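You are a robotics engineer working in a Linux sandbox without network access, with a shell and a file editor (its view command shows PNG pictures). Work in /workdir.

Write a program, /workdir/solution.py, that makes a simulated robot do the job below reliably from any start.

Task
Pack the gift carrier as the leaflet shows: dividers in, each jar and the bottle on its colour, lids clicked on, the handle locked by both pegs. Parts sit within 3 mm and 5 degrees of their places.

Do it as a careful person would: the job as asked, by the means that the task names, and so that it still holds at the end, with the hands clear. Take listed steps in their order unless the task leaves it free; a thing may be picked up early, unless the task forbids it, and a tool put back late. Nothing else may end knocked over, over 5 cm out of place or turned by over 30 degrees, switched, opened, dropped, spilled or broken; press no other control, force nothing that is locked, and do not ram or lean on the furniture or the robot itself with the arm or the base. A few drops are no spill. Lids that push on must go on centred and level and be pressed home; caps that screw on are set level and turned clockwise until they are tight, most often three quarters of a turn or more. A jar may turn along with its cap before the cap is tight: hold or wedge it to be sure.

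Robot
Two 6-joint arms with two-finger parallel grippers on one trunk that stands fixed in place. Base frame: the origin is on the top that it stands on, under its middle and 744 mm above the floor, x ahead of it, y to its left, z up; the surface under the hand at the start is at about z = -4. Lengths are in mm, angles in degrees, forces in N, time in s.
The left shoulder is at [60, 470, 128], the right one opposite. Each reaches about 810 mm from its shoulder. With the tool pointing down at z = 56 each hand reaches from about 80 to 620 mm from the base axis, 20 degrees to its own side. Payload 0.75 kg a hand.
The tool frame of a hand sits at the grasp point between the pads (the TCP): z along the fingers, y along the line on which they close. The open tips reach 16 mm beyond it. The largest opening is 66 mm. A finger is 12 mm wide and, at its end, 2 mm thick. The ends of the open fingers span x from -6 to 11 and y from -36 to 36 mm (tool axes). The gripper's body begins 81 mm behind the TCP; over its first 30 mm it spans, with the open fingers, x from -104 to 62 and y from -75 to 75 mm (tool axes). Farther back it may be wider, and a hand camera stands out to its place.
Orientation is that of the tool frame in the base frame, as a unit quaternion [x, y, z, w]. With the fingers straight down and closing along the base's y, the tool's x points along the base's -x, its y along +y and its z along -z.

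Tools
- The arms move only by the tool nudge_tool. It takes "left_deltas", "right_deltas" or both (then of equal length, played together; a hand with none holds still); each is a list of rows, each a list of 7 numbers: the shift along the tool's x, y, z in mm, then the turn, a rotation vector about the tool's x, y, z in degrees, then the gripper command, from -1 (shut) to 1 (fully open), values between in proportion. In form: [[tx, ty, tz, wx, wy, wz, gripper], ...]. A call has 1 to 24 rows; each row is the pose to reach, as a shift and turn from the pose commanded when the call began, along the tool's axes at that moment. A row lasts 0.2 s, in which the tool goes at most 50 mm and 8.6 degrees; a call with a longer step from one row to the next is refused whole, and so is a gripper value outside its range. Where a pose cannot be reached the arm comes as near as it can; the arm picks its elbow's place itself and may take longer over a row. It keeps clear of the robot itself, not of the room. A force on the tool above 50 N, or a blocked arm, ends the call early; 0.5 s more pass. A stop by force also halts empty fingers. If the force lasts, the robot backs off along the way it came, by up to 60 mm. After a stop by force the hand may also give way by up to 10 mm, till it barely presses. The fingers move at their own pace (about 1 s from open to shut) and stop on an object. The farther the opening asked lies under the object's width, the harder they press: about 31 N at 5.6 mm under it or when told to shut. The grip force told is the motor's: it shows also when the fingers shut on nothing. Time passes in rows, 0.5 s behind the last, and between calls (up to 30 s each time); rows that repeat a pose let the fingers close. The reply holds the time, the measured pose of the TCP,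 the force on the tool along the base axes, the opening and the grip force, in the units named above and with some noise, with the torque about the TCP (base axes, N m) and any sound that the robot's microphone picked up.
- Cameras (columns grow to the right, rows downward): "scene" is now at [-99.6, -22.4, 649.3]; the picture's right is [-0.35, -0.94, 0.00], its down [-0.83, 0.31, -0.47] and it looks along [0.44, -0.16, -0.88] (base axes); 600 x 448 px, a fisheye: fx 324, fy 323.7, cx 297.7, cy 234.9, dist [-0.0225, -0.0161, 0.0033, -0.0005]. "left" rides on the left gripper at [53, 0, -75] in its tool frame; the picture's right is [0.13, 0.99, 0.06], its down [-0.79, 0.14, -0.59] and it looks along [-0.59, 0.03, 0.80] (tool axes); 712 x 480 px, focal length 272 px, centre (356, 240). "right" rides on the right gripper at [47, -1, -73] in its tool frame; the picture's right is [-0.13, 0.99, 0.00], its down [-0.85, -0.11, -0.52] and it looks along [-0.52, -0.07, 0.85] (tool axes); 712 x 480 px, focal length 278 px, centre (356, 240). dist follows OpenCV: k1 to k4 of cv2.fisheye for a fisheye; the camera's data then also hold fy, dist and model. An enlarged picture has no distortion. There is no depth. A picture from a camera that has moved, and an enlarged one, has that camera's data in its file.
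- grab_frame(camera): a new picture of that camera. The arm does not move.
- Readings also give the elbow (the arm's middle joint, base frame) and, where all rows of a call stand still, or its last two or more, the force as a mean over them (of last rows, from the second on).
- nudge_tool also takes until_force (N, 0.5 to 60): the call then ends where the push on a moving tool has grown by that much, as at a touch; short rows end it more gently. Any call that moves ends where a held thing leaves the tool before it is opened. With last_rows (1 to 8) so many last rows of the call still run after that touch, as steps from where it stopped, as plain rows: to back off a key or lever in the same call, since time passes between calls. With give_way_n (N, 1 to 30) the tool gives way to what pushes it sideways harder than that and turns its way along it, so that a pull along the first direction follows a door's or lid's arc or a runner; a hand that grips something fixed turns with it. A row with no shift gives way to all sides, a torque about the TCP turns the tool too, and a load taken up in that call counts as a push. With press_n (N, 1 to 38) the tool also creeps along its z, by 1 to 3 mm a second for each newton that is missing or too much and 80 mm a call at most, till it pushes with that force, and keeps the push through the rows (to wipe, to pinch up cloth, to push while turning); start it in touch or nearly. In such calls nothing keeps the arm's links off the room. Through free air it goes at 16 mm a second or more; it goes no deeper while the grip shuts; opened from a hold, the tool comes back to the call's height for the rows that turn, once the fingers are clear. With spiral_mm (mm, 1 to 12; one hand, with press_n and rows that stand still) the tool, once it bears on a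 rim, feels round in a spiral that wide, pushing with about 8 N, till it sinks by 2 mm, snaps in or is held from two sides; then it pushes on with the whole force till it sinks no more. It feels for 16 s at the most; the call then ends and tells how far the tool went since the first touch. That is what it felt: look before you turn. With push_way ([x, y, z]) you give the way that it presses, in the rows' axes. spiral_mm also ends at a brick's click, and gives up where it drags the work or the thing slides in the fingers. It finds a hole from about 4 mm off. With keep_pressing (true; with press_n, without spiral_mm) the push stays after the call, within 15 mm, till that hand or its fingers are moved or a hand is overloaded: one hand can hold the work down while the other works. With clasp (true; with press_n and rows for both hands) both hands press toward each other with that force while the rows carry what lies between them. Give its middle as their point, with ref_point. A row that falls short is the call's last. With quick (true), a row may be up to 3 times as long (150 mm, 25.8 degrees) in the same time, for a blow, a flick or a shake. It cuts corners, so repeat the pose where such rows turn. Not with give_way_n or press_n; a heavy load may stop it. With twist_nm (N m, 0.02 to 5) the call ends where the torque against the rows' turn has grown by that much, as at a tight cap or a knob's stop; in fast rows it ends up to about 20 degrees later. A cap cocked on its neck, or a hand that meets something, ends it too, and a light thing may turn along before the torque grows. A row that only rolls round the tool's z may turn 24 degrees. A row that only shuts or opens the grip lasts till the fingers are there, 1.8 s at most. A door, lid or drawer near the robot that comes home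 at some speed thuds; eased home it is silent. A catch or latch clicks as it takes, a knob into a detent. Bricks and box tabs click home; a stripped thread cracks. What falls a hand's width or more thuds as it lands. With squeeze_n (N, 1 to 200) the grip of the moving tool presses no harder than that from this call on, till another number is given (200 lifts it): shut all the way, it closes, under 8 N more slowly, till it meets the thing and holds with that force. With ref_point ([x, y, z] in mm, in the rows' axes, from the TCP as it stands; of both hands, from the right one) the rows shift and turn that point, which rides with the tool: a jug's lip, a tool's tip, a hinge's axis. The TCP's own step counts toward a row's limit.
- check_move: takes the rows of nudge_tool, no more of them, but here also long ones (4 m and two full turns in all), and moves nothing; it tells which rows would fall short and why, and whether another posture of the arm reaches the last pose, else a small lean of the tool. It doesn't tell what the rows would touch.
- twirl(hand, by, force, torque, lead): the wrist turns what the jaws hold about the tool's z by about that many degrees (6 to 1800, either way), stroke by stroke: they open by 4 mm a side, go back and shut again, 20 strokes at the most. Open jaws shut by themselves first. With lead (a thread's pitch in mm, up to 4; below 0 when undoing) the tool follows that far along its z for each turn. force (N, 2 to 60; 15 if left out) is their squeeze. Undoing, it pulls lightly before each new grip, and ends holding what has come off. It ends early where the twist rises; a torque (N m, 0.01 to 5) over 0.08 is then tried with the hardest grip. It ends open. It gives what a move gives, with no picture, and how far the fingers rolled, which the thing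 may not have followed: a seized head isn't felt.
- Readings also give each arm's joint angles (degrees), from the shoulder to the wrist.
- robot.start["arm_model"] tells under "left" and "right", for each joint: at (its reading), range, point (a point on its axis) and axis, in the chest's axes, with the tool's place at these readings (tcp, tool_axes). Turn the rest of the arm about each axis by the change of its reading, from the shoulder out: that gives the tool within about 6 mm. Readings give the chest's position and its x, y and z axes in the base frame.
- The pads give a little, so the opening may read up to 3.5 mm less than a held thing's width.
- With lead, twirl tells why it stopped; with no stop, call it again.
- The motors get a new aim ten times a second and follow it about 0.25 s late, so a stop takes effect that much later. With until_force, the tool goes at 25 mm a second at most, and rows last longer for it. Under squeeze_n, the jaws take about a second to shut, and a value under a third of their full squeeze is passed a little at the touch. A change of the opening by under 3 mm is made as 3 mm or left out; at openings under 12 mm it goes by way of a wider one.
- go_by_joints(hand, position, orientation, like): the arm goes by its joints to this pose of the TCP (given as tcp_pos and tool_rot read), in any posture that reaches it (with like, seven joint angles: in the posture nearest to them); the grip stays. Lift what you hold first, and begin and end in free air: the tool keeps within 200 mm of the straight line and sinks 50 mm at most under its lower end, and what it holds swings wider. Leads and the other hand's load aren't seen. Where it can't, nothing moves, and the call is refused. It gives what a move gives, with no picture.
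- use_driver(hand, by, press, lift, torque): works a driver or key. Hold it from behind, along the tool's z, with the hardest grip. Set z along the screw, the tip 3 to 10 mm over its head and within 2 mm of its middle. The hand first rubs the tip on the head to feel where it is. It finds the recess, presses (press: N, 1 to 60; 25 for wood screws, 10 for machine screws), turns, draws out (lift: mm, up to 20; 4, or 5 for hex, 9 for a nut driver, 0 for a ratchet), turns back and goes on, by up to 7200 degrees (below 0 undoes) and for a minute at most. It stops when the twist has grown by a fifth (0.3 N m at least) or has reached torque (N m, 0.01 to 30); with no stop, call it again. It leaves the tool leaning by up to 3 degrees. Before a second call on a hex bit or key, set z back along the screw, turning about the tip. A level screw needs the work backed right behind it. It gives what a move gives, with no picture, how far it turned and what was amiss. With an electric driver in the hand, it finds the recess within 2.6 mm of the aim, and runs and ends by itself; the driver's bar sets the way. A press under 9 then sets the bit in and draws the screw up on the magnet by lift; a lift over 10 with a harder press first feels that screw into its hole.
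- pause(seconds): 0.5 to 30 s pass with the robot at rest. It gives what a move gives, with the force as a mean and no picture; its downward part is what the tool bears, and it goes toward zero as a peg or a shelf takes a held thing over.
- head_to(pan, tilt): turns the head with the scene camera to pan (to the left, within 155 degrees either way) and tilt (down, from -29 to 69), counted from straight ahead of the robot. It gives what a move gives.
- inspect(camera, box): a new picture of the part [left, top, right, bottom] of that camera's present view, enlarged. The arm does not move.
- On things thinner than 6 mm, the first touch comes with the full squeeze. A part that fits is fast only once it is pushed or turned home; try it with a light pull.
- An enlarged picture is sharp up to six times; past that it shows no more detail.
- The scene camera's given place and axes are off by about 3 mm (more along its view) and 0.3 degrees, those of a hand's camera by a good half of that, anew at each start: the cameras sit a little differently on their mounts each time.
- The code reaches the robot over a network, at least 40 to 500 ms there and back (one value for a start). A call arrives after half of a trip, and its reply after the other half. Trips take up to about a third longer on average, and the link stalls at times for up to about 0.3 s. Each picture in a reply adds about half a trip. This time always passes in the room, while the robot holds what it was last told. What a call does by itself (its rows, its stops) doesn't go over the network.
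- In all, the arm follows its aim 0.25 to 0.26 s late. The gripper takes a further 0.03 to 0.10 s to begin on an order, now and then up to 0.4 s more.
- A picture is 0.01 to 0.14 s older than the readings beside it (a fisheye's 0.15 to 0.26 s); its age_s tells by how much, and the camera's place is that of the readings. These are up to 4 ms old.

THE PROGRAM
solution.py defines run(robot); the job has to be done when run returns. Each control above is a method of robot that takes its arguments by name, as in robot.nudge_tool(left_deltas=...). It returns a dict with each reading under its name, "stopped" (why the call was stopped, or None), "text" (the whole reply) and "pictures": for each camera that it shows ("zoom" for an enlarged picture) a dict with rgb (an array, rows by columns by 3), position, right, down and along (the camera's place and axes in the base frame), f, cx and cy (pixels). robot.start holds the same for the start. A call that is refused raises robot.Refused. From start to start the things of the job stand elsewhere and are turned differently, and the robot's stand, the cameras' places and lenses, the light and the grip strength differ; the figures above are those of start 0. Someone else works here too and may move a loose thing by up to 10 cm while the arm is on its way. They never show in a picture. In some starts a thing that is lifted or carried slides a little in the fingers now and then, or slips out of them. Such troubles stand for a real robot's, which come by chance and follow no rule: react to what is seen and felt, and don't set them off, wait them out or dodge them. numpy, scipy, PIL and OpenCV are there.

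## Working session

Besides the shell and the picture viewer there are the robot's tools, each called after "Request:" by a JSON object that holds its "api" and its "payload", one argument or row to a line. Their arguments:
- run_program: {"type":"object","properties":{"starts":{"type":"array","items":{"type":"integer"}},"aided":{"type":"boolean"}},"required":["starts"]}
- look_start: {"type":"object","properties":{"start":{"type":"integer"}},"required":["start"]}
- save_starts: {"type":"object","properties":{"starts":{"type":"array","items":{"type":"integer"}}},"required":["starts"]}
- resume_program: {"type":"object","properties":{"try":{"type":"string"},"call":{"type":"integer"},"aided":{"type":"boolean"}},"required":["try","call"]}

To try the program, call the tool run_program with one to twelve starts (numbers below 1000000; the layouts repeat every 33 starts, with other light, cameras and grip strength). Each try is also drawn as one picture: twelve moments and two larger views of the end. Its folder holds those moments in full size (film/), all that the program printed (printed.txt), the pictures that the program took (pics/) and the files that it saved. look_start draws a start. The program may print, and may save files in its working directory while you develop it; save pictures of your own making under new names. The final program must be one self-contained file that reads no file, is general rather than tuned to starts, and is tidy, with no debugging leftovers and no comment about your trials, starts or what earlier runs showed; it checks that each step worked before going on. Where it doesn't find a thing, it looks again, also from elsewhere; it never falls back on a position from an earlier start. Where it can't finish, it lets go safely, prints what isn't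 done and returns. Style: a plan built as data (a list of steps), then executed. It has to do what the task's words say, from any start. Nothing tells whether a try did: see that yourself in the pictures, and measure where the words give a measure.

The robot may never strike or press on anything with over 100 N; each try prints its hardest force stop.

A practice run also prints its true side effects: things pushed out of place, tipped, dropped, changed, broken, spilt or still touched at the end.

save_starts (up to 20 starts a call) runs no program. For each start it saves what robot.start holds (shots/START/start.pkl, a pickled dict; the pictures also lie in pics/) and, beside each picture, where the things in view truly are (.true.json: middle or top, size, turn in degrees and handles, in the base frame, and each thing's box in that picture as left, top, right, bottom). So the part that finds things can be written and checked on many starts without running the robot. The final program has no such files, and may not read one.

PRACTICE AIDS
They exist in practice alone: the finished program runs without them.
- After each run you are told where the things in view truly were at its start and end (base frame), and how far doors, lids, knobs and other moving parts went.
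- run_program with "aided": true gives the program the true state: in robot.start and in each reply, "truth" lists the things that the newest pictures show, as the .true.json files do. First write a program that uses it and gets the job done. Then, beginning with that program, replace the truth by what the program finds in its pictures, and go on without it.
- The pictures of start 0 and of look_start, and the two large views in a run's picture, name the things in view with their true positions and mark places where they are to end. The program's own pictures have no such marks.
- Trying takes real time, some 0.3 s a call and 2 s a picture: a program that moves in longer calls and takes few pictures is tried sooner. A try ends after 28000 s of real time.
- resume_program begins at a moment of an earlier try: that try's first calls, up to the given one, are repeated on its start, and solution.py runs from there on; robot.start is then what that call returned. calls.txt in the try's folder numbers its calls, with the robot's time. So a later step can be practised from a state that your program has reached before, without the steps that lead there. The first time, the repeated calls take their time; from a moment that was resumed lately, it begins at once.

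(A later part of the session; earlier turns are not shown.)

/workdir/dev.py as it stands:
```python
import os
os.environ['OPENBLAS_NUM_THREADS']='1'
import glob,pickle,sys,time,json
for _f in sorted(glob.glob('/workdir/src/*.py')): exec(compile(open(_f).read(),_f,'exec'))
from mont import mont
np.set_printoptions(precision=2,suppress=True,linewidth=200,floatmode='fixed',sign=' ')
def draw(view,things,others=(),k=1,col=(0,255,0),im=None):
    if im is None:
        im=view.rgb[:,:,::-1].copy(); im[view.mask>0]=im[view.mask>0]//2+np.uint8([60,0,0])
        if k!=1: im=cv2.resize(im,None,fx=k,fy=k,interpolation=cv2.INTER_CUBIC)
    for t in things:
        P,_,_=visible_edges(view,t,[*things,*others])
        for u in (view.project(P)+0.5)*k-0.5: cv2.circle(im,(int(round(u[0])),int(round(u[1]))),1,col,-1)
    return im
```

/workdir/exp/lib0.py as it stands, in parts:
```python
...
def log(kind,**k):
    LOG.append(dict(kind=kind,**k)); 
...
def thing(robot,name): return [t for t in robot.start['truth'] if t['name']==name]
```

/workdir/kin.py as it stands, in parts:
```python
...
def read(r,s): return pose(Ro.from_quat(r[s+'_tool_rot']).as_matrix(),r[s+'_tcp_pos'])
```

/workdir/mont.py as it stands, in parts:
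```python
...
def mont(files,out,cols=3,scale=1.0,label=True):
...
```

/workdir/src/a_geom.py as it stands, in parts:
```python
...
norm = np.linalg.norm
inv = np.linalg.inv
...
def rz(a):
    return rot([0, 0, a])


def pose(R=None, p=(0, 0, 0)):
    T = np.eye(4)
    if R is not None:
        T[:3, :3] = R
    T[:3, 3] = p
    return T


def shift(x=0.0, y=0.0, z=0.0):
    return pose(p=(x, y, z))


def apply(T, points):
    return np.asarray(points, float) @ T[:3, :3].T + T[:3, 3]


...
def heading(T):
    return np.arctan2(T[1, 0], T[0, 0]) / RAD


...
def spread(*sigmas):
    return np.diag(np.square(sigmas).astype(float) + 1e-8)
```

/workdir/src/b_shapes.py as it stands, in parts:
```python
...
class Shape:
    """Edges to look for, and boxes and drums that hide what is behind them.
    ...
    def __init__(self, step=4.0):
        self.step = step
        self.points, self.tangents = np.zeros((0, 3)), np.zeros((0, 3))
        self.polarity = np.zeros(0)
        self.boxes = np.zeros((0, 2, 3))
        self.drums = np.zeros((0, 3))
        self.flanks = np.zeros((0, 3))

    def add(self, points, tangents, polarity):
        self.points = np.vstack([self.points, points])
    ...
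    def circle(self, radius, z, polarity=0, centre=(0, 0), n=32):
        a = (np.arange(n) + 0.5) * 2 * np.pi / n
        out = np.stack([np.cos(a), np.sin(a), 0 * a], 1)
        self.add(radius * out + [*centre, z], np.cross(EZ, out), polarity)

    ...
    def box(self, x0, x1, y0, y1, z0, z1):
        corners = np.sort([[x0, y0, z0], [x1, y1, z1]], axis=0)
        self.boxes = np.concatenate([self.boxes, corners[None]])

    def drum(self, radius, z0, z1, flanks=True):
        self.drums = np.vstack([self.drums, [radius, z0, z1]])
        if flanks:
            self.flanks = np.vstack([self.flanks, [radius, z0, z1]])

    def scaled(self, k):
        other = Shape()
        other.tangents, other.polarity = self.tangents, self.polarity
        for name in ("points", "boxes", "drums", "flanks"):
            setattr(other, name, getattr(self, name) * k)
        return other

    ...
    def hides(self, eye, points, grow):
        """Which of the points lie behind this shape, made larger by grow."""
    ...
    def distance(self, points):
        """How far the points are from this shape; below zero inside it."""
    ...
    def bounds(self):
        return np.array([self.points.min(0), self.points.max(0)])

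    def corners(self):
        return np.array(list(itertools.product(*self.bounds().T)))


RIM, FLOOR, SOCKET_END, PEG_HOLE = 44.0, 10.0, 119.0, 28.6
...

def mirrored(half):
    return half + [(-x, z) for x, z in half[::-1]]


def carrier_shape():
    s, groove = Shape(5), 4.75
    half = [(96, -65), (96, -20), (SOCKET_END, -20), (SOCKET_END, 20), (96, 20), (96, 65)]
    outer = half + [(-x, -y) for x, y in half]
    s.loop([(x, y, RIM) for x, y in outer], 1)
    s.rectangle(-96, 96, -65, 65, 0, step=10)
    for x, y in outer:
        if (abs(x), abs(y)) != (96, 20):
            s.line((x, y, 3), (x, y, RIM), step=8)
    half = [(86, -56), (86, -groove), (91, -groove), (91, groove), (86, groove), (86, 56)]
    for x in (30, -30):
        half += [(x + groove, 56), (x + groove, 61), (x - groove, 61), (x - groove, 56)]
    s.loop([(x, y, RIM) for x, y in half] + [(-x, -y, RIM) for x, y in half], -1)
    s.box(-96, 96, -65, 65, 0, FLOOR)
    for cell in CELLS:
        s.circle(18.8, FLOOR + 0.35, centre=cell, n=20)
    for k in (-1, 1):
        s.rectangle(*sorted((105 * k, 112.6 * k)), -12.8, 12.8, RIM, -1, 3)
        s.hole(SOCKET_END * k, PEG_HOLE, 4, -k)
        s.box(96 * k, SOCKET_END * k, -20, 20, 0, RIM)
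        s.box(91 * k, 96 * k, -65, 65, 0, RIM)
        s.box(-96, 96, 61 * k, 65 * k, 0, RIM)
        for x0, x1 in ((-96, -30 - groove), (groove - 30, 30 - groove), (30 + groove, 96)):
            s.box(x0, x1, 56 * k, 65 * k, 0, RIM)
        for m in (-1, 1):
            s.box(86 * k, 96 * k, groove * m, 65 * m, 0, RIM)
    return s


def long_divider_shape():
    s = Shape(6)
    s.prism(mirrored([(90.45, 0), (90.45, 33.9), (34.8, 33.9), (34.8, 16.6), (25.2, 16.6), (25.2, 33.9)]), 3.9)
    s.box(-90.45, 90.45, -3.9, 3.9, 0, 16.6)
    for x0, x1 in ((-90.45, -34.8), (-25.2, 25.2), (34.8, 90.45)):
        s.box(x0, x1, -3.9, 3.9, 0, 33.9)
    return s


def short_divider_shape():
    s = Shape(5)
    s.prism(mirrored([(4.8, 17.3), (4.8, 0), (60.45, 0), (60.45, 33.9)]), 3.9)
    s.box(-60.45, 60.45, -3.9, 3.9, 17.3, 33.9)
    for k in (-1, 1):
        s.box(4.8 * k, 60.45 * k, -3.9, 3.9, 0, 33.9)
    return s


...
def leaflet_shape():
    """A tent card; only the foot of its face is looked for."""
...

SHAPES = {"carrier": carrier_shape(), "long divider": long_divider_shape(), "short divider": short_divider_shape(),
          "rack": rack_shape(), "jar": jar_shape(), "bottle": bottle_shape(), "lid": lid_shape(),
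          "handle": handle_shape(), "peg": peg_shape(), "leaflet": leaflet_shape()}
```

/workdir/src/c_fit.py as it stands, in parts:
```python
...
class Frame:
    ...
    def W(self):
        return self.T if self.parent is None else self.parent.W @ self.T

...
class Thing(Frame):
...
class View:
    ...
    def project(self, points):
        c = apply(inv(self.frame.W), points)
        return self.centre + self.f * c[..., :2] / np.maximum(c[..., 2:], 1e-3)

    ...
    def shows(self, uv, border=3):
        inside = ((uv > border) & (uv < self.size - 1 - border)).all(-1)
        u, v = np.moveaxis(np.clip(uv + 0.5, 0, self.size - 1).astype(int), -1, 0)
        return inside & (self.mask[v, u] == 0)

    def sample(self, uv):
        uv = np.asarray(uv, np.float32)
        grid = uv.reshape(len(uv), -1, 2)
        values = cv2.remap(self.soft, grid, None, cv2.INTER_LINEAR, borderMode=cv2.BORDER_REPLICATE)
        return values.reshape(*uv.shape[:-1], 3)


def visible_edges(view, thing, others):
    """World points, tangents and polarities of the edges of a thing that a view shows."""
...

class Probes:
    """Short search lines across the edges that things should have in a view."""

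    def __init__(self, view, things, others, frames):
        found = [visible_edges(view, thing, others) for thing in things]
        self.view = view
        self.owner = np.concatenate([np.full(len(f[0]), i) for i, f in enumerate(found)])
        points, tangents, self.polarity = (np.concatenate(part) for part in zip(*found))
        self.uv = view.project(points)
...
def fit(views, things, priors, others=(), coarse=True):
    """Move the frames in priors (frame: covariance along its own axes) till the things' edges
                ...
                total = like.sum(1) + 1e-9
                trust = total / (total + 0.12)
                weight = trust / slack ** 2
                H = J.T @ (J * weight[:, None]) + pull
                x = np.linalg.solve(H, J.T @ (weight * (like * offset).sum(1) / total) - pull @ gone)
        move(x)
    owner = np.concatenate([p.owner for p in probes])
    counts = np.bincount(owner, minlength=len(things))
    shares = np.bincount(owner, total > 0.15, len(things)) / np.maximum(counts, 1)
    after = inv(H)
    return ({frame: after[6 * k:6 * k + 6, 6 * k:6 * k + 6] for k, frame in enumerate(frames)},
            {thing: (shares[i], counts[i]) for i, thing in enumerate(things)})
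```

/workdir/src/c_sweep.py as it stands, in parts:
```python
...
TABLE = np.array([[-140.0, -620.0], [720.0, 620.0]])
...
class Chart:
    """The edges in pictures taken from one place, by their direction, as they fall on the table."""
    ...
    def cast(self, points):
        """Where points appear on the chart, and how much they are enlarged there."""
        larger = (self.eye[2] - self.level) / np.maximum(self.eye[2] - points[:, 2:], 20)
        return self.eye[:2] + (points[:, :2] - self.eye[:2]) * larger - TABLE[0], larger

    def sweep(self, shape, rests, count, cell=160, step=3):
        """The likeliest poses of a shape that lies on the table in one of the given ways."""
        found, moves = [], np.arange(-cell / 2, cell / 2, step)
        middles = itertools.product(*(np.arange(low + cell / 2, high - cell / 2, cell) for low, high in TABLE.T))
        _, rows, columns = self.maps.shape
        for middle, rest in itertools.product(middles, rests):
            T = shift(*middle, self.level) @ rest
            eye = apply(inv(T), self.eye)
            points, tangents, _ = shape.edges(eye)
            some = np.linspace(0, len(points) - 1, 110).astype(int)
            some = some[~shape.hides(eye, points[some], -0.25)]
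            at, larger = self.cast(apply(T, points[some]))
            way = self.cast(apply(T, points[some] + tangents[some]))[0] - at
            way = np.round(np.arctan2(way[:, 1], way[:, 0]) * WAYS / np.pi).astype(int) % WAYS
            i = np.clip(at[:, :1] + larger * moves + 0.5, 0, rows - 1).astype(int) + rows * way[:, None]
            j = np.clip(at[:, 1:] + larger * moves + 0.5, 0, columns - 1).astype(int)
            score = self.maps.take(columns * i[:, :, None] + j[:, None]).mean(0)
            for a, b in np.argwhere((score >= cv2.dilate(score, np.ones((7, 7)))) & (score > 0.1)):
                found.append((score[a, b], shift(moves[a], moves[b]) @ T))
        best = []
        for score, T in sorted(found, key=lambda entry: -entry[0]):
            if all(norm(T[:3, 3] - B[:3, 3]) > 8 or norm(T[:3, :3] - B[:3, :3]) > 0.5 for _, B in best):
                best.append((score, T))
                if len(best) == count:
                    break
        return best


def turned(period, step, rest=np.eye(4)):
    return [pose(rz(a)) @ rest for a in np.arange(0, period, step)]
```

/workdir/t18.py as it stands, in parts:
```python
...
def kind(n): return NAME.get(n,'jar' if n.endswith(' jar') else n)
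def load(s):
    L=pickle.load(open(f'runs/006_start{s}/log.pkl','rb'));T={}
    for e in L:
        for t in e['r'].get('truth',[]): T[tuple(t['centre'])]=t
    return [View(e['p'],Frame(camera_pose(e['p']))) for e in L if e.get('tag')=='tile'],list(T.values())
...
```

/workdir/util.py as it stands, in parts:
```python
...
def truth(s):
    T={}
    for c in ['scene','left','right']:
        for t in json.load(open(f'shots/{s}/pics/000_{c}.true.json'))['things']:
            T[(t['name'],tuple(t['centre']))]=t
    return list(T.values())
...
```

```bash
cd /workdir && python3 - <<'E'
s=open('src/c_fit.py').read()
s=s.replace('''    shares = np.bincount(owner, total > 0.15, len(things)) / np.maximum(counts, 1)
''','''    telling = np.sqrt(((J @ inv(J.T @ J + pull)) * J).sum(1)) + 1e-6
    shares = np.bincount(owner, telling * trust, len(things)) / (np.bincount(owner, telling, len(things)) + 1e-12)
''')
s=s.replace('''class Probes:''','''def colour_at(views, thing, points, others=()):
    """The usual colour, as logarithms, at those points of a thing that are in sight."""
    world, colours = apply(thing.W, points), []
    for view in views:
        uv = view.project(world)
        seen = view.shows(uv)
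        for other in {thing, *others}:
            back = inv(other.W)
            seen &= ~other.shape.hides(apply(back, view.frame.W[:3, 3]), apply(back, world), -0.25)
        colours.extend(view.sample(uv)[seen])
    return np.log(np.median(colours, axis=0) + 12) if len(colours) > 2 else None


class Probes:''')
open('src/c_fit.py','w').write(s)
s=open('src/c_sweep.py').read()
s=s.replace('''    def sweep(self''','''    def erase(self, thing):
        """Take the edges of a known thing off the chart."""
        at = np.clip(self.cast(apply(thing.W, thing.shape.corners()))[0], 6, np.array(self.maps.shape[1:]) - 6)
        cells = np.mgrid[tuple(slice(int(low) - 5, int(high) + 5) for low, high in zip(at.min(0), at.max(0)))]
        cells, back = cells.reshape(2, -1).T, inv(thing.W)
        ground = np.column_stack([cells + TABLE[0], np.full(len(cells), self.level)])
        i, j = cells[thing.shape.hides(apply(back, self.eye), apply(back, ground), 2.5)].T
        self.maps[:, i, j] = 0.25

    def sweep(self''')
open('src/c_sweep.py','w').write(s)
s=open('src/b_shapes.py').read()
s=s.replace('''        self.flanks = np.zeros((0, 3))
''','''        self.flanks = np.zeros((0, 3))
        self.paint = np.zeros((0, 3))
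''').replace('"drums", "flanks"','"drums", "flanks", "paint"')
s=s.replace('''def mirrored(half):''','''def patch(xs, ys, zs):
    return np.array(list(itertools.product(xs, ys, zs)), float)


def band(radius, zs):
    return np.array([rz(a) @ (radius, 0, z) for a in range(0, 360, 10) for z in zs])


def mirrored(half):''')
def paint(fn,expr):
    global s
    i=s.index('    return s',s.index('def %s_shape'%fn));s=s[:i]+'    s.paint = %s\n'%expr+s[i:]
paint('carrier','patch((-60, 0, 60), (-60, 60), [RIM])')
paint('long_divider','patch((-80, -60, -45, -15, 0, 15, 45, 60, 80), (-3.9, 3.9), [30])')
paint('short_divider','patch(range(-50, 60, 10), (-3.9, 3.9), [30])')
paint('rack','patch((-20, 0, 20), (-51, -20, 20, 51), [17.5])')
paint('jar','band(22.4, (18, 23, 34, 37, 40))')
paint('bottle','band(22.5, (18, 23, 34, 37, 40))')
paint('lid','np.vstack([band(8, (0, 15)), band(17, (0, 15))])')
paint('handle','patch(range(-100, 110, 20), (-11.6, 11.6), [120])')
paint('peg','patch((-15, -11, -7), (-4, 0, 4), (0.4, 15.6))')
paint('leaflet','patch([4], range(-200, 210, 20), [21])')
open('src/b_shapes.py','w').write(s)
E
cat > t19.py <<'E'
from t18 import *
res=[]
for s in map(int,sys.argv[1:]):
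    V,T=load(s);k=T[0]['size'][0]/238;z0=T[0]['foot_top_z'][0]
    import util
    T=T+util.truth(s)
    C=Chart(V,z0);known=[];print('==',s)
    for n,rests,c,want in[('carrier',turned(180,3),1,1),('handle',turned(180,2.5),3,1),('leaflet',[pose(rz(a)) for a in np.arange(-30,30,1.5)],4,1),('long divider',turned(180,3,shift(z=4)),8,1),('short divider',turned(180,4,shift(z=4)),24,2),('rack',turned(180,5),4,1),('bottle',[np.eye(4)],3,1),('jar',[np.eye(4)],20,5),('lid',[np.eye(4)],14,5),('peg',turned(360,15),8,2)]:
        sh=SHAPES[n].scaled(k if n!='leaflet' else 1+.36*(k-1));out=[];t0=time.time()
        for a,P in C.sweep(sh,rests,c):
            t=Thing(n,sh,P);vs=[v for v in V if v.shows(v.project(apply(P,sh.points))).any()]
            if not vs: continue
            q=fit(vs,[t],{t:spread(2,2,.3,.1,.1,300/norm(sh.bounds()[1,:2])/2)},known)[1][t]
            d=min((norm(t.T[:2,3]-x['centre'][:2]),kind(x['name'])) for x in T);tag=('*' if d[1]==n else d[1][:2]) if d[0]<9 else ''
            out.append((q[0],q[1],a,tag,t,colour_at(vs,t,sh.paint,known)))
        out.sort(key=lambda o:-o[0]);got=[];txt=[]
        for o in out:
            t=o[4];over=any(x.shape.distance(apply(inv(x.W)@t.W,t.shape.points)).min()<-2 or (x.kind==n and norm(x.T[:2,3]-t.T[:2,3])<25) for x in known+got) and n!='rack'
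            if not over and o[1]>20:
                txt.append(('| ' if len(got)==want and '|' not in ''.join(txt) else '')+'%.2f/%.2f%s'%(o[0],o[2],o[3]))
                if len(got)<want: got.append(t);res.append((s,n,o[5],o[3],t.T))
        print(n,' '.join(txt[:want+3]))
        for t in got: C.erase(t)
        known+=got
pickle.dump(res,open('tmp/res.pkl','wb'))
E
time python3 t19.py 1 2 3 4 5 6 8 9 10 11 12 13 > tmp/o.txt; for k in carrier handle leaflet long short rack bottle jar lid peg; do grep ^$k tmp/o.txt | cut -d' ' -f2- | sed 's/divider//' | awk -v k=$k 'BEGIN{print "#" k} {printf "%s%s",$0,(length($0)>45?"\n":"  ;  ")}'; done
```

```text
#carrier
0.83/0.83*  ;  0.81/0.87*  ;  0.86/0.84*  ;  0.86/0.80*  ;  0.85/0.85*  ;  0.87/0.78*  ;  0.86/0.81*  ;  0.86/0.80*  ;  0.85/0.80*  ;  0.84/0.82*  ;  0.84/0.79*  ;  0.85/0.83*  ;  #handle
0.78/0.66* | 0.61/0.58 0.53/0.52  ;  0.61/0.68*  ;  0.82/0.74* | 0.63/0.62 0.55/0.53  ;  0.82/0.70* | 0.58/0.51  ;  0.81/0.72* | 0.51/0.55 0.49/0.50  ;  0.80/0.74*  ;  0.83/0.73* | 0.49/0.49  ;  0.79/0.69* | 0.50/0.53  ;  0.81/0.72* | 0.64/0.60  ;  0.82/0.73* | 0.60/0.58 0.53/0.51  ;  0.73/0.69* | 0.56/0.48 0.45/0.49  ;  0.77/0.72* | 0.54/0.53 0.44/0.56  ;  #leaflet
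0.67/0.72 | 0.47/0.73 0.36/0.72  ;  0.85/0.76 | 0.33/0.79 0.21/0.78 0.18/0.77  ;  0.72/0.80  ;  0.81/0.87 | 0.71/0.81 0.44/0.86 0.24/0.84  ;  0.75/0.84  ;  0.85/0.92 | 0.26/0.77  ;  0.71/0.82  ;  0.66/0.89  ;  0.70/0.76 | 0.65/0.75  ;  0.52/0.81  ;  0.84/0.84 | 0.55/0.83 0.31/0.86 0.30/0.82  ;  0.72/0.86  ;  #long
 0.78/0.68* | 0.65/0.50 0.64/0.50 0.64/0.52  ;   0.70/0.63*  ;   0.49/0.47 | 0.32/0.46 0.31/0.48 0.28/0.46  ;   0.78/0.71* | 0.65/0.49 0.64/0.49 0.61/0.48  ;   0.76/0.67* | 0.57/0.47 0.49/0.45 0.48/0.51  ;   0.84/0.68* | 0.16/0.44  ;   0.78/0.63* | 0.48/0.43 0.47/0.42 0.45/0.42  ;   0.78/0.65* | 0.57/0.42 0.40/0.52 0.39/0.52  ;   0.84/0.66* | 0.48/0.48 0.47/0.48 0.46/0.49  ;   0.71/0.60* | 0.67/0.48 0.65/0.47 0.65/0.47  ;   0.81/0.66* | 0.51/0.50 0.48/0.53 0.44/0.50  ;   0.81/0.71* | 0.46/0.48 0.46/0.51 0.44/0.48  ;  #short
 0.75/0.65* 0.74/0.67* | 0.72/0.54 0.72/0.64 0.72/0.58
 0.72/0.66* 0.72/0.68* | 0.61/0.43 0.52/0.43 0.50/0.45
 0.58/0.52 0.56/0.54 | 0.54/0.52 0.52/0.65 0.49/0.53
 0.77/0.64* 0.75/0.65* | 0.74/0.64 0.72/0.62 0.71/0.60
 0.73/0.58 0.64/0.59 | 0.57/0.54 0.55/0.50 0.55/0.55
 0.81/0.72* 0.80/0.76* | 0.49/0.48 0.47/0.48 0.41/0.45
 0.77/0.66* 0.76/0.61* | 0.57/0.55 0.56/0.60 0.52/0.53
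 0.73/0.64* 0.68/0.54 | 0.62/0.56 0.60/0.57 0.55/0.49
 0.80/0.59* 0.74/0.59* | 0.63/0.50 0.62/0.55 0.62/0.51
 0.76/0.60 0.74/0.64* | 0.74/0.62* 0.73/0.60 0.72/0.61
 0.79/0.80* 0.71/0.77* | 0.58/0.65 0.56/0.68 0.55/0.53
 0.76/0.67* 0.58/0.53 | 0.56/0.59 0.52/0.54 0.52/0.53
#rack
0.49/0.40 | 0.42/0.40 0.40/0.41 0.36/0.39  ;  0.80/0.53sh | 0.55/0.36  ;    ;  0.80/0.37sh | 0.41/0.32 0.40/0.32 0.37/0.32  ;  0.79/0.48 | 0.66/0.50 0.59/0.41sh 0.44/0.39  ;  0.78/0.47sh  ;  0.41/0.36 | 0.41/0.39 0.40/0.37 0.38/0.39  ;  0.76/0.44sh | 0.67/0.37 0.42/0.37 0.40/0.39  ;  0.46/0.38 | 0.41/0.37 0.37/0.42 0.36/0.44  ;  0.69/0.43sh | 0.44/0.41 0.43/0.41 0.32/0.39  ;  0.76/0.49sh | 0.34/0.33 0.34/0.32 0.28/0.33  ;  0.70/0.47sh | 0.42/0.39 0.39/0.38 0.39/0.39  ;  #bottle
0.78/0.88* | 0.55/0.56ja 0.50/0.51  ;  0.71/0.89* | 0.70/0.54ja 0.69/0.57ja  ;  0.81/0.87* | 0.55/0.52ja 0.51/0.54  ;  0.81/0.91* | 0.66/0.57ja 0.55/0.55ja  ;  0.82/0.87* | 0.57/0.56ja 0.49/0.55  ;  0.83/0.86* | 0.60/0.54ja 0.54/0.52ja  ;  0.80/0.89* | 0.59/0.54 0.52/0.55ja  ;  0.80/0.89* | 0.62/0.53ja 0.60/0.52ja  ;  0.80/0.85* | 0.60/0.52ja 0.51/0.58ja  ;  0.77/0.83* | 0.62/0.58ja 0.61/0.53ja  ;  0.75/0.86* | 0.55/0.52ja 0.47/0.52  ;  0.74/0.86* | 0.59/0.54ja  ;  #jar
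0.82/0.78* 0.81/0.77* 0.80/0.77* 0.75/0.76* 0.74/0.70* | 0.42/0.34 0.42/0.68 0.42/0.65
0.81/0.77* 0.78/0.78* 0.75/0.71* 0.73/0.72* 0.70/0.66* | 0.40/0.32 0.37/0.30 0.36/0.61
0.81/0.75* 0.81/0.77* 0.79/0.76* 0.74/0.76* 0.74/0.69* | 0.50/0.38 0.47/0.36 0.45/0.32
0.83/0.81* 0.80/0.77* 0.78/0.71* 0.76/0.68* 0.72/0.67* | 0.46/0.39 0.46/0.48 0.41/0.39
0.84/0.84* 0.82/0.79* 0.80/0.70* 0.80/0.75* 0.75/0.71* | 0.44/0.31 0.39/0.63 0.38/0.31
0.81/0.77* 0.80/0.80* 0.79/0.72* 0.78/0.76* 0.78/0.79* | 0.40/0.74li 0.34/0.47 0.33/0.51
0.80/0.70 0.79/0.80* 0.78/0.77* 0.77/0.69* 0.76/0.73* | 0.40/0.35 0.37/0.65 0.36/0.57
0.85/0.76* 0.79/0.77* 0.76/0.69* 0.76/0.72* 0.75/0.72* | 0.50/0.35 0.48/0.31 0.45/0.35
0.79/0.72* 0.79/0.55* 0.77/0.69* 0.75/0.73* 0.71/0.66* | 0.47/0.53 0.42/0.36 0.41/0.60
0.83/0.78* 0.80/0.62* 0.78/0.72* 0.75/0.73* 0.75/0.74* | 0.40/0.32 0.38/0.63li 0.35/0.63li
0.80/0.76* 0.80/0.76* 0.75/0.69* 0.74/0.62* 0.73/0.58* | 0.52/0.54 0.44/0.33 0.39/0.31
0.78/0.72* 0.78/0.75* 0.77/0.78* 0.74/0.72* 0.73/0.75* | 0.51/0.33 0.45/0.33 0.41/0.35
#lid
0.74/0.83* 0.73/0.92 0.72/0.91 0.71/0.94* 0.61/0.52 | 0.59/0.42 0.54/0.40 0.53/0.42
0.71/0.90 0.71/0.93 0.67/0.90* 0.63/0.92* 0.60/0.93* | 0.42/0.36 0.40/0.33
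0.80/0.44 0.76/0.85 0.75/0.93* 0.75/0.84* 0.73/0.93* | 0.72/0.92* 0.64/0.50 0.53/0.37
0.80/0.31bo 0.76/0.63* 0.75/0.91 0.74/0.86 0.72/0.89* | 0.70/0.94* 0.34/0.40 0.32/0.30
0.79/0.70 0.77/0.91 0.72/0.90* 0.58/0.50 0.57/0.40 | 0.57/0.35 0.52/0.36 0.51/0.36
0.76/0.86* 0.74/0.87 0.74/0.92* 0.73/0.93 0.73/0.95* | 0.31/0.36 0.24/0.31pe
0.75/0.92* 0.73/0.86 0.72/0.77 0.71/0.94* 0.62/0.48 | 0.58/0.38 0.57/0.39 0.54/0.38
0.80/0.49 0.77/0.91 0.77/0.91 0.76/0.55* 0.75/0.89* | 0.73/0.92* 0.60/0.49 0.58/0.41
0.74/0.92 0.74/0.76 0.72/0.94* 0.71/0.87* 0.62/0.52 | 0.56/0.40 0.52/0.40 0.51/0.39
0.75/0.92* 0.75/0.93 0.74/0.90* 0.74/0.91 0.72/0.90* | 0.64/0.51 0.53/0.37 0.53/0.36
0.75/0.88 0.75/0.42 0.73/0.89* 0.71/0.69 0.69/0.81* | 0.68/0.92* 0.43/0.33 0.42/0.35
0.73/0.92 0.72/0.91 0.71/0.91* 0.71/0.91* 0.59/0.45 | 0.56/0.36 0.54/0.41 0.53/0.40
#peg
0.72/0.74* 0.57/0.45  ;  0.79/0.69* 0.77/0.65*  ;  0.87/0.49* 0.76/0.62* | 0.65/0.51 0.64/0.48 0.63/0.48
0.82/0.78* 0.75/0.77* | 0.57/0.44  ;  0.79/0.74* 0.78/0.65* | 0.60/0.44 0.58/0.45 0.55/0.44
0.83/0.68* 0.78/0.64*  ;  0.83/0.66* 0.79/0.66* | 0.56/0.46 0.45/0.52 0.40/0.46
0.76/0.74* 0.64/0.46 | 0.61/0.46 0.61/0.46 0.59/0.46
0.82/0.71* 0.60/0.47  ;  0.84/0.79* 0.62/0.49 | 0.60/0.47 0.51/0.47  ;  0.78/0.76* 0.77/0.71* | 0.51/0.49 0.49/0.47  ;  0.68/0.51 0.52/0.52  ;  
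real	1m56.752s
user	1m53.966s
sys	0m2.752s
```

```bash
cd /workdir && cat > t20.py <<'E'
from t18 import *
res=pickle.load(open('tmp/res.pkl','rb'))
def top(V,things,x0,x1,y0,y1,r=0.8,z=-4):
    X,Y=np.meshgrid(np.arange(x1,x0,-r),np.arange(y1,y0,-r),indexing='ij');P=np.stack([X,Y,0*X+z],-1)
    o=np.zeros(P.shape)
    for v in V:
        uv=v.project(P);m=v.shows(uv);o[m]=v.sample(uv)[m]
    o=np.ascontiguousarray(o[:,:,::-1].astype(np.uint8));eye=V[0].frame.W[:3,3]
    for t in things:
        for v in V:
            p=visible_edges(v,t,things)[0];p=eye+(p-eye)*((z-eye[2])/(p[:,2]-eye[2]))[:,None]
            for a in p: cv2.circle(o,(int(round((y1-a[1])/r)),int(round((x1-a[0])/r))),0,(0,255,0) if t.kind!='rack' else (255,255,0),-1)
    return o
if __name__=='__main__':
  ims=[]
  for s in(3,5,9,13,1,11):
    V,T=load(s);k=T[0]['size'][0]/238
    th=[Thing(r[1],SHAPES[r[1]].scaled(k),r[4]) for r in res if r[0]==s]
    ims.append(top(V,th,120,440,110,450,.7))
  mont(ims,'tmp/m.png',3)
E
python3 t20.py
```

```text
(no output)
```

View /workdir/tmp/m.png

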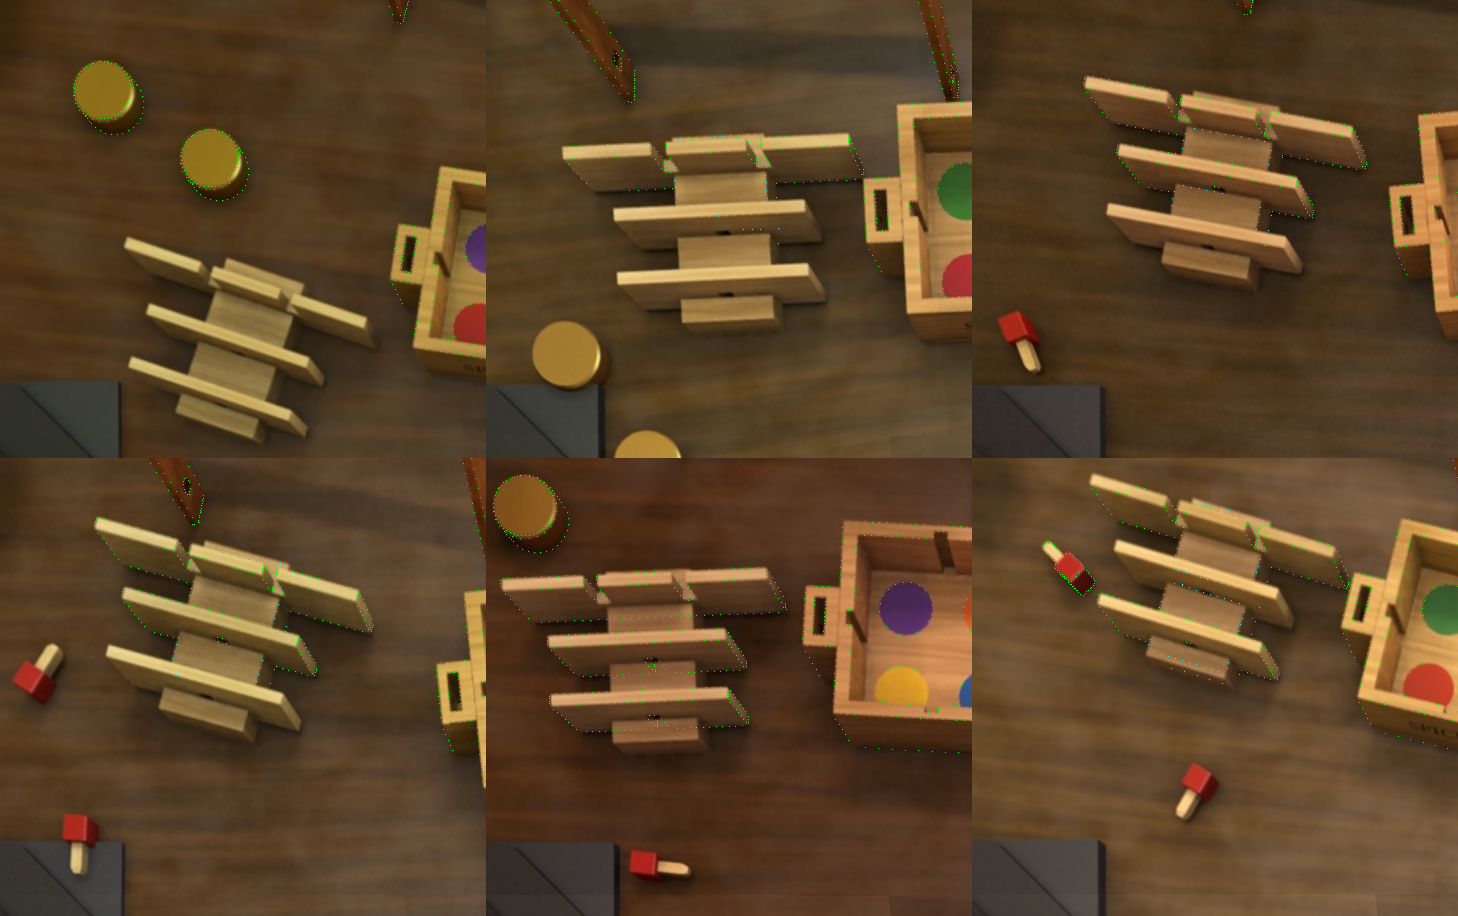

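```bash
cd /workdir && python3 - <<'E'
from t20 import *
for r in res:
    if r[1]=='leaflet': print(r[0],r[4][:3,3],heading(r[4]),r[2])
V,T=load(3);C=Chart(V,-5)
cv2.imwrite('tmp/m.png',(C.maps.max(0)[::-1,::-1]*255).clip(0,255))
E
```

```text
1 [-67.28 216.00  -7.00] -2.0974939244256063 [ 4.62  4.31  4.17]
2 [ 426.11 -104.18   -4.18] 0.07048368561543146 [ 5.31  5.29  5.19]
3 [-71.01 245.12  -2.99] -18.071961230717136 [ 4.75  4.69  4.29]
4 [ 520.81 -104.06   -3.93] -4.83547482245227 [ 5.10  5.03  5.01]
5 [-65.99 254.94  -7.99] -18.676807449090916 [ 4.69  4.51  4.15]
6 [419.83   0.05  -5.48] -0.8472091387949179 [ 5.34  5.23  5.08]
8 [-73.52 252.40  -2.00] -17.414884307913066 [ 4.79  4.68  4.47]
9 [-58.97 246.04  -6.00] -19.82458297530522 [ 4.89  4.75  4.41]
10 [-79.12 242.62  -9.98] -15.31218571331988 [ 4.71  4.56  4.37]
11 [-68.03 243.25 -10.00] -19.538290599036163 [ 5.05  4.92  4.57]
12 [ 531.35 -117.66   -0.06] 1.694099311600862 [ 5.29  5.22  5.20]
13 [-66.19 249.06  -2.99] -18.696722928942044 [ 4.66  4.59  4.26][ WARN:0@1.315] global loadsave.cpp:1063 imwrite_ Unsupported depth image for selected encoder is fallbacked to CV_8U.
```

View /workdir/tmp/m.png

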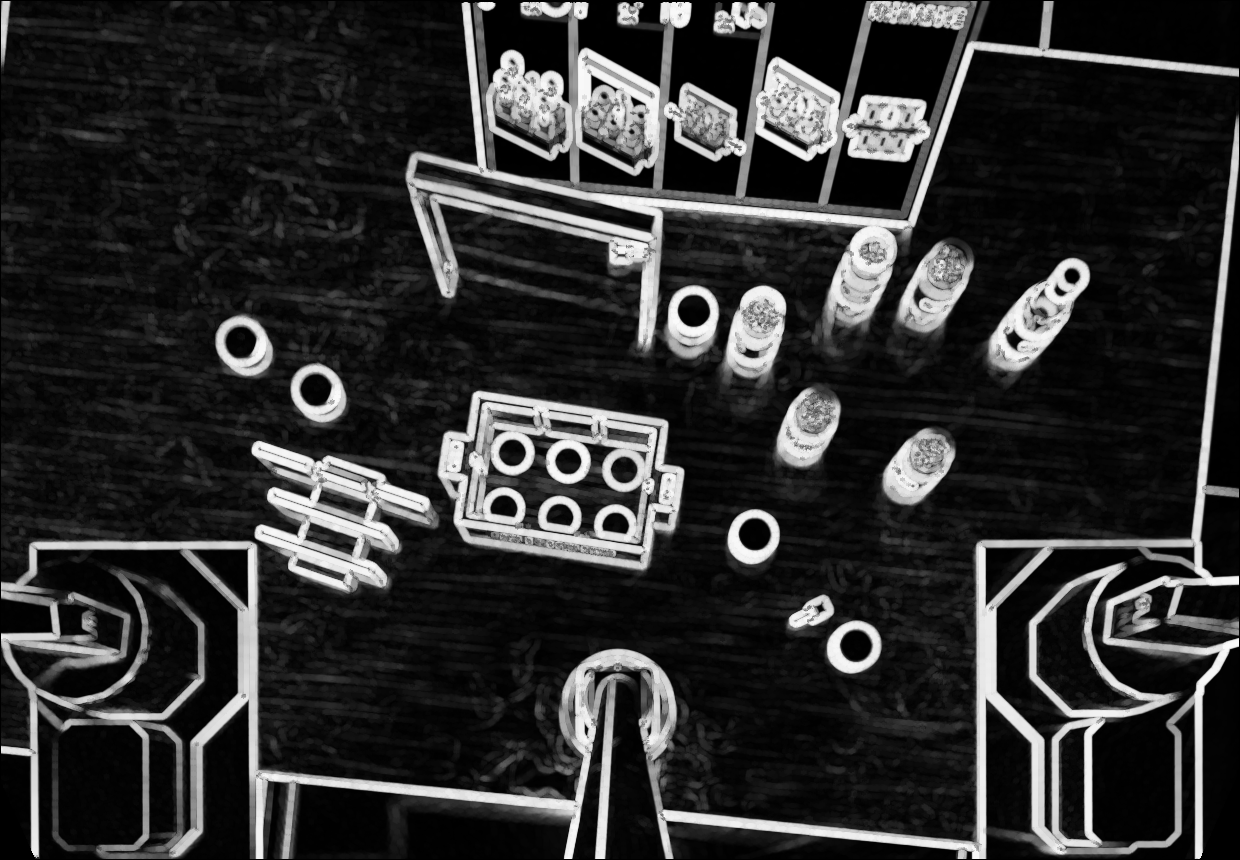

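```bash
cd /workdir && python3 - <<'E'
s=open('src/b_shapes.py').read()
s=s.replace('''SHAPES = {''','''def stand_shape():
    """The parts of the robot that stay where they are: the arms' feet and the camera's mast."""
    s = Shape()
    for k in (-1, 1):
        s.box(-30, 150, 382 * k, 570 * k, -10, 14)
        s.box(-135, 125, 415 * k, 525 * k, -10, 90)
        s.box(20, 100, 402 * k, 538 * k, -10, 90)
    s.drum(56, -10, 25, flanks=False)
    for z in range(0, 500, 50):
        s.box(-60 - 0.4 * z, 38 - 0.3 * z, -36, 36, z, z + 50)
    return s


SHAPES = {''').replace('"leaflet": leaflet_shape()}','"leaflet": leaflet_shape(), "stand": stand_shape()}')
s=s.replace('''        return np.array([self.points.min(0), self.points.max(0)])
''','''        ends = np.vstack([*self.boxes, *([(-r, -r, z0), (r, r, z1)] for r, z0, z1 in self.drums)])
        return np.array([ends.min(0), ends.max(0)])
''')
s=s.replace("patch([4], range(-200, 210, 20), [21])","patch([4], range(-200, 210, 20), [21])")
open('src/b_shapes.py','w').write(s)
E
sed -i "s/C=Chart(V,z0);known=\[\]/C=Chart(V,z0);known=[Thing('stand',SHAPES['stand'],np.eye(4))];C.erase(known[0])/; s/for a,P in C.sweep(sh,rests,c):/for a,P in (C.sweep(sh,rests,c) if n!='leaflet' else [x for x in C.sweep(sh,rests,40) if x[1][0,3]>300][:8]):/" t19.py
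(python3 t19.py 1 2 3 4 5 6 8 9 10 11 12 13 > tmp/o.txt); for k in leaflet long short rack lid peg; do grep ^$k tmp/o.txt | cut -d' ' -f2- | sed 's/divider//; s/\(| [^ ]*\).*/\1/' | awk -v k=$k 'BEGIN{print "#" k} {printf "%s%s",$0,(length($0)>45?"\n":"  ;  ")}'; done; python3 - <<'E'
from t20 import *
W={r[0]:r[2] for r in res if r[1]=='leaflet'}
for kd in ['leaflet','carrier','long divider','rack','handle','lid','peg','bottle','jar']:
    o=[]
    for r in res:
        if r[1]==kd and r[2] is not None:
            c=r[2]-(W[r[0]] if kd!='leaflet' else 0);a=c[0]-(c[1]+c[2])/2;b=(c[1]-c[2])*.866;o.append((round(np.degrees(np.arctan2(b,a))),round(float(np.hypot(a,b)),1)))
    print(kd,' '.join('%d/%.1f'%x for x in sorted(o)))
E
```

```text
#leaflet
0.76/0.72  ;  0.84/0.76 | 0.74/0.73  ;  0.86/0.57  ;  0.81/0.87  ;  0.82/0.80  ;  0.84/0.92  ;  0.78/0.65  ;  0.79/0.63  ;  0.74/0.69  ;  0.74/0.71  ;  0.84/0.84  ;  0.76/0.84  ;  #long
 0.78/0.68* | 0.66/0.45  ;   0.70/0.63*  ;   0.78/0.63* | 0.50/0.48  ;   0.78/0.71* | 0.64/0.51  ;   0.76/0.67* | 0.50/0.41  ;   0.84/0.68* | 0.52/0.40  ;   0.78/0.63* | 0.48/0.43  ;   0.78/0.65* | 0.47/0.42  ;   0.84/0.66* | 0.49/0.49  ;   0.71/0.60* | 0.69/0.47  ;   0.81/0.66* | 0.51/0.50  ;   0.81/0.71* | 0.46/0.48  ;  #short
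 0.77/0.48 0.75/0.50 | 0.75/0.65*  ;   0.72/0.66* 0.72/0.68* | 0.61/0.43  ;   0.77/0.70* 0.76/0.77* | 0.61/0.54  ;   0.77/0.64* 0.75/0.45* | 0.75/0.44  ;   0.76/0.63* 0.75/0.62* | 0.58/0.48  ;   0.81/0.72* 0.80/0.76* | 0.48/0.36  ;   0.77/0.66* 0.76/0.61* | 0.59/0.49  ;   0.75/0.65* 0.73/0.64* | 0.60/0.57  ;   0.80/0.59* 0.75/0.59* | 0.59/0.55  ;   0.78/0.49 0.78/0.53 | 0.76/0.60  ;   0.79/0.80* 0.71/0.77* | 0.58/0.65  ;   0.78/0.68* 0.76/0.67* | 0.58/0.53  ;  #rack
0.65/0.46sh | 0.56/0.45  ;  0.80/0.53sh | 0.55/0.36  ;  0.66/0.46sh | 0.57/0.36  ;  0.80/0.37sh | 0.50/0.37  ;  0.55/0.37 | 0.52/0.37  ;  0.78/0.47sh | 0.53/0.37  ;  0.42/0.35 | 0.36/0.35  ;  0.79/0.37sh | 0.59/0.37  ;  0.58/0.38 | 0.51/0.37  ;  0.69/0.50sh | 0.48/0.47  ;  0.76/0.49sh | 0.42/0.35  ;  0.71/0.39sh | 0.51/0.36  ;  #lid
0.74/0.83* 0.73/0.92 0.72/0.91 0.71/0.94* 0.71/0.93*
0.71/0.90 0.71/0.93 0.66/0.90* 0.63/0.92* 0.60/0.93*
0.81/0.51 0.76/0.85 0.75/0.84* 0.75/0.93* 0.73/0.93* | 0.72/0.92*
0.76/0.63* 0.75/0.91 0.74/0.86 0.72/0.89* 0.70/0.94* | 0.30/0.33pe
0.79/0.70 0.77/0.91 0.74/0.87* 0.72/0.90* 0.71/0.80* | 0.60/0.33
0.76/0.86* 0.74/0.87 0.74/0.92* 0.73/0.95* 0.73/0.93 | 0.25/0.31pe
0.75/0.92* 0.73/0.81* 0.73/0.86 0.72/0.77 0.71/0.94* | 0.68/0.31
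0.80/0.49 0.77/0.91 0.77/0.91 0.76/0.55* 0.75/0.89* | 0.73/0.92*
0.74/0.76 0.74/0.92 0.73/0.86* 0.72/0.94* 0.71/0.87* | 0.26/0.31pe
0.75/0.92* 0.75/0.93 0.74/0.90* 0.74/0.91 0.72/0.90* | 0.30/0.32pe
0.75/0.88 0.75/0.42 0.73/0.89* 0.71/0.69 0.69/0.81* | 0.68/0.92*
0.73/0.92 0.72/0.91 0.71/0.91* 0.71/0.91* 0.67/0.94*
#peg
0.72/0.74* 0.71/0.74* | 0.39/0.40  ;  0.79/0.69* 0.77/0.65* | 0.63/0.44  ;  0.87/0.49* 0.76/0.62* | 0.46/0.42  ;  0.82/0.78* 0.75/0.77*  ;  0.79/0.74* 0.78/0.65* | 0.44/0.40  ;  0.83/0.68* 0.78/0.64*  ;  0.83/0.66* 0.79/0.66* | 0.49/0.47  ;  0.81/0.70* 0.76/0.74* | 0.54/0.48  ;  0.82/0.71* 0.81/0.67* | 0.43/0.40  ;  0.84/0.79* 0.82/0.70*  ;  0.78/0.76* 0.77/0.71* | 0.51/0.49  ;  0.82/0.75* 0.57/0.46 | 0.52/0.52  ;  leaflet 12/0.1 18/0.1 25/0.2 33/0.2 34/0.2 35/0.2 36/0.1 41/0.2 43/0.2 44/0.1 51/0.1 55/0.2
carrier 37/0.5 38/0.5 40/0.4 40/0.5 41/0.4 42/0.5 43/0.5 44/0.6 45/0.4 45/0.5 46/0.5 47/0.4
long divider 37/0.6 39/0.5 41/0.5 41/0.5 42/0.5 43/0.5 43/0.6 43/0.7 44/0.7 45/0.7 46/0.7 46/0.7
rack -144/0.1 -140/0.1 -140/0.1 36/0.4 38/0.4 40/0.3 40/0.3 40/0.5 42/0.4 42/0.4 44/0.5 46/0.4
handle 28/0.9 30/0.8 31/1.0 32/0.8 33/1.0 34/0.9 34/1.1 35/0.8 36/0.9 36/1.0 36/1.0 38/1.1
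lid 38/0.4 39/0.3 46/0.7 46/0.8 46/0.9 47/0.6 47/0.7 47/0.8 47/0.8 47/0.9 48/0.7 48/0.7 48/0.8 49/0.6 49/0.7 49/0.8 49/0.8 49/0.9 49/0.9 49/0.9 50/0.6 50/0.6 50/0.6 50/0.6 50/0.7 50/0.7 50/0.8 50/0.8 50/0.8 51/0.2 51/0.7 51/0.7 51/0.7 51/0.7 51/1.1 51/1.1 52/0.5 52/0.5 52/0.6 52/0.6 52/0.7 52/0.7 53/0.6 54/0.7 54/0.9 55/0.5 56/0.5 57/0.4 59/0.6 61/0.5 64/0.3 66/0.5 69/0.4 70/0.4 71/0.3 75/0.2 81/0.1 85/0.3 127/0.0 139/0.1
peg -16/0.3 -15/0.9 -15/1.0 -14/0.7 -8/1.0 -6/0.8 -4/1.0 -2/1.0 1/1.1 3/0.8 3/1.1 3/1.1 3/1.2 4/0.9 4/1.0 4/1.0 5/0.7 5/1.1 5/1.2 6/1.2 7/1.3 9/1.1 9/1.3 11/1.2
bottle -147/0.7 -146/0.8 -144/0.8 -144/0.8 -144/0.9 -143/0.7 -143/0.8 -143/0.8 -140/0.6 -140/0.7 -139/0.6 -138/0.8
jar -84/0.5 -84/0.6 -83/0.5 -83/0.6 -82/0.5 -79/0.5 -78/0.5 -77/0.5 -77/0.6 -75/0.4 -75/0.5 -69/0.4 -7/1.1 -5/1.0 -3/0.9 -3/1.0 -2/1.1 -1/1.1 1/1.2 4/1.1 8/1.2 9/0.9 9/1.2 14/1.4 28/0.9 28/1.0 31/0.9 31/1.0 31/1.0 33/1.2 35/1.2 35/1.4 38/1.2 39/1.4 40/1.4 41/1.5 49/0.8 49/0.9 50/1.0 50/1.0 51/1.0 51/1.0 51/1.1 52/1.1 52/1.2 53/1.2 53/1.4 53/1.5 100/0.4 106/0.6 107/0.6 107/0.6 108/0.5 108/0.6 108/0.6 108/0.6 109/0.5 109/0.5 111/0.6 119/0.5
```

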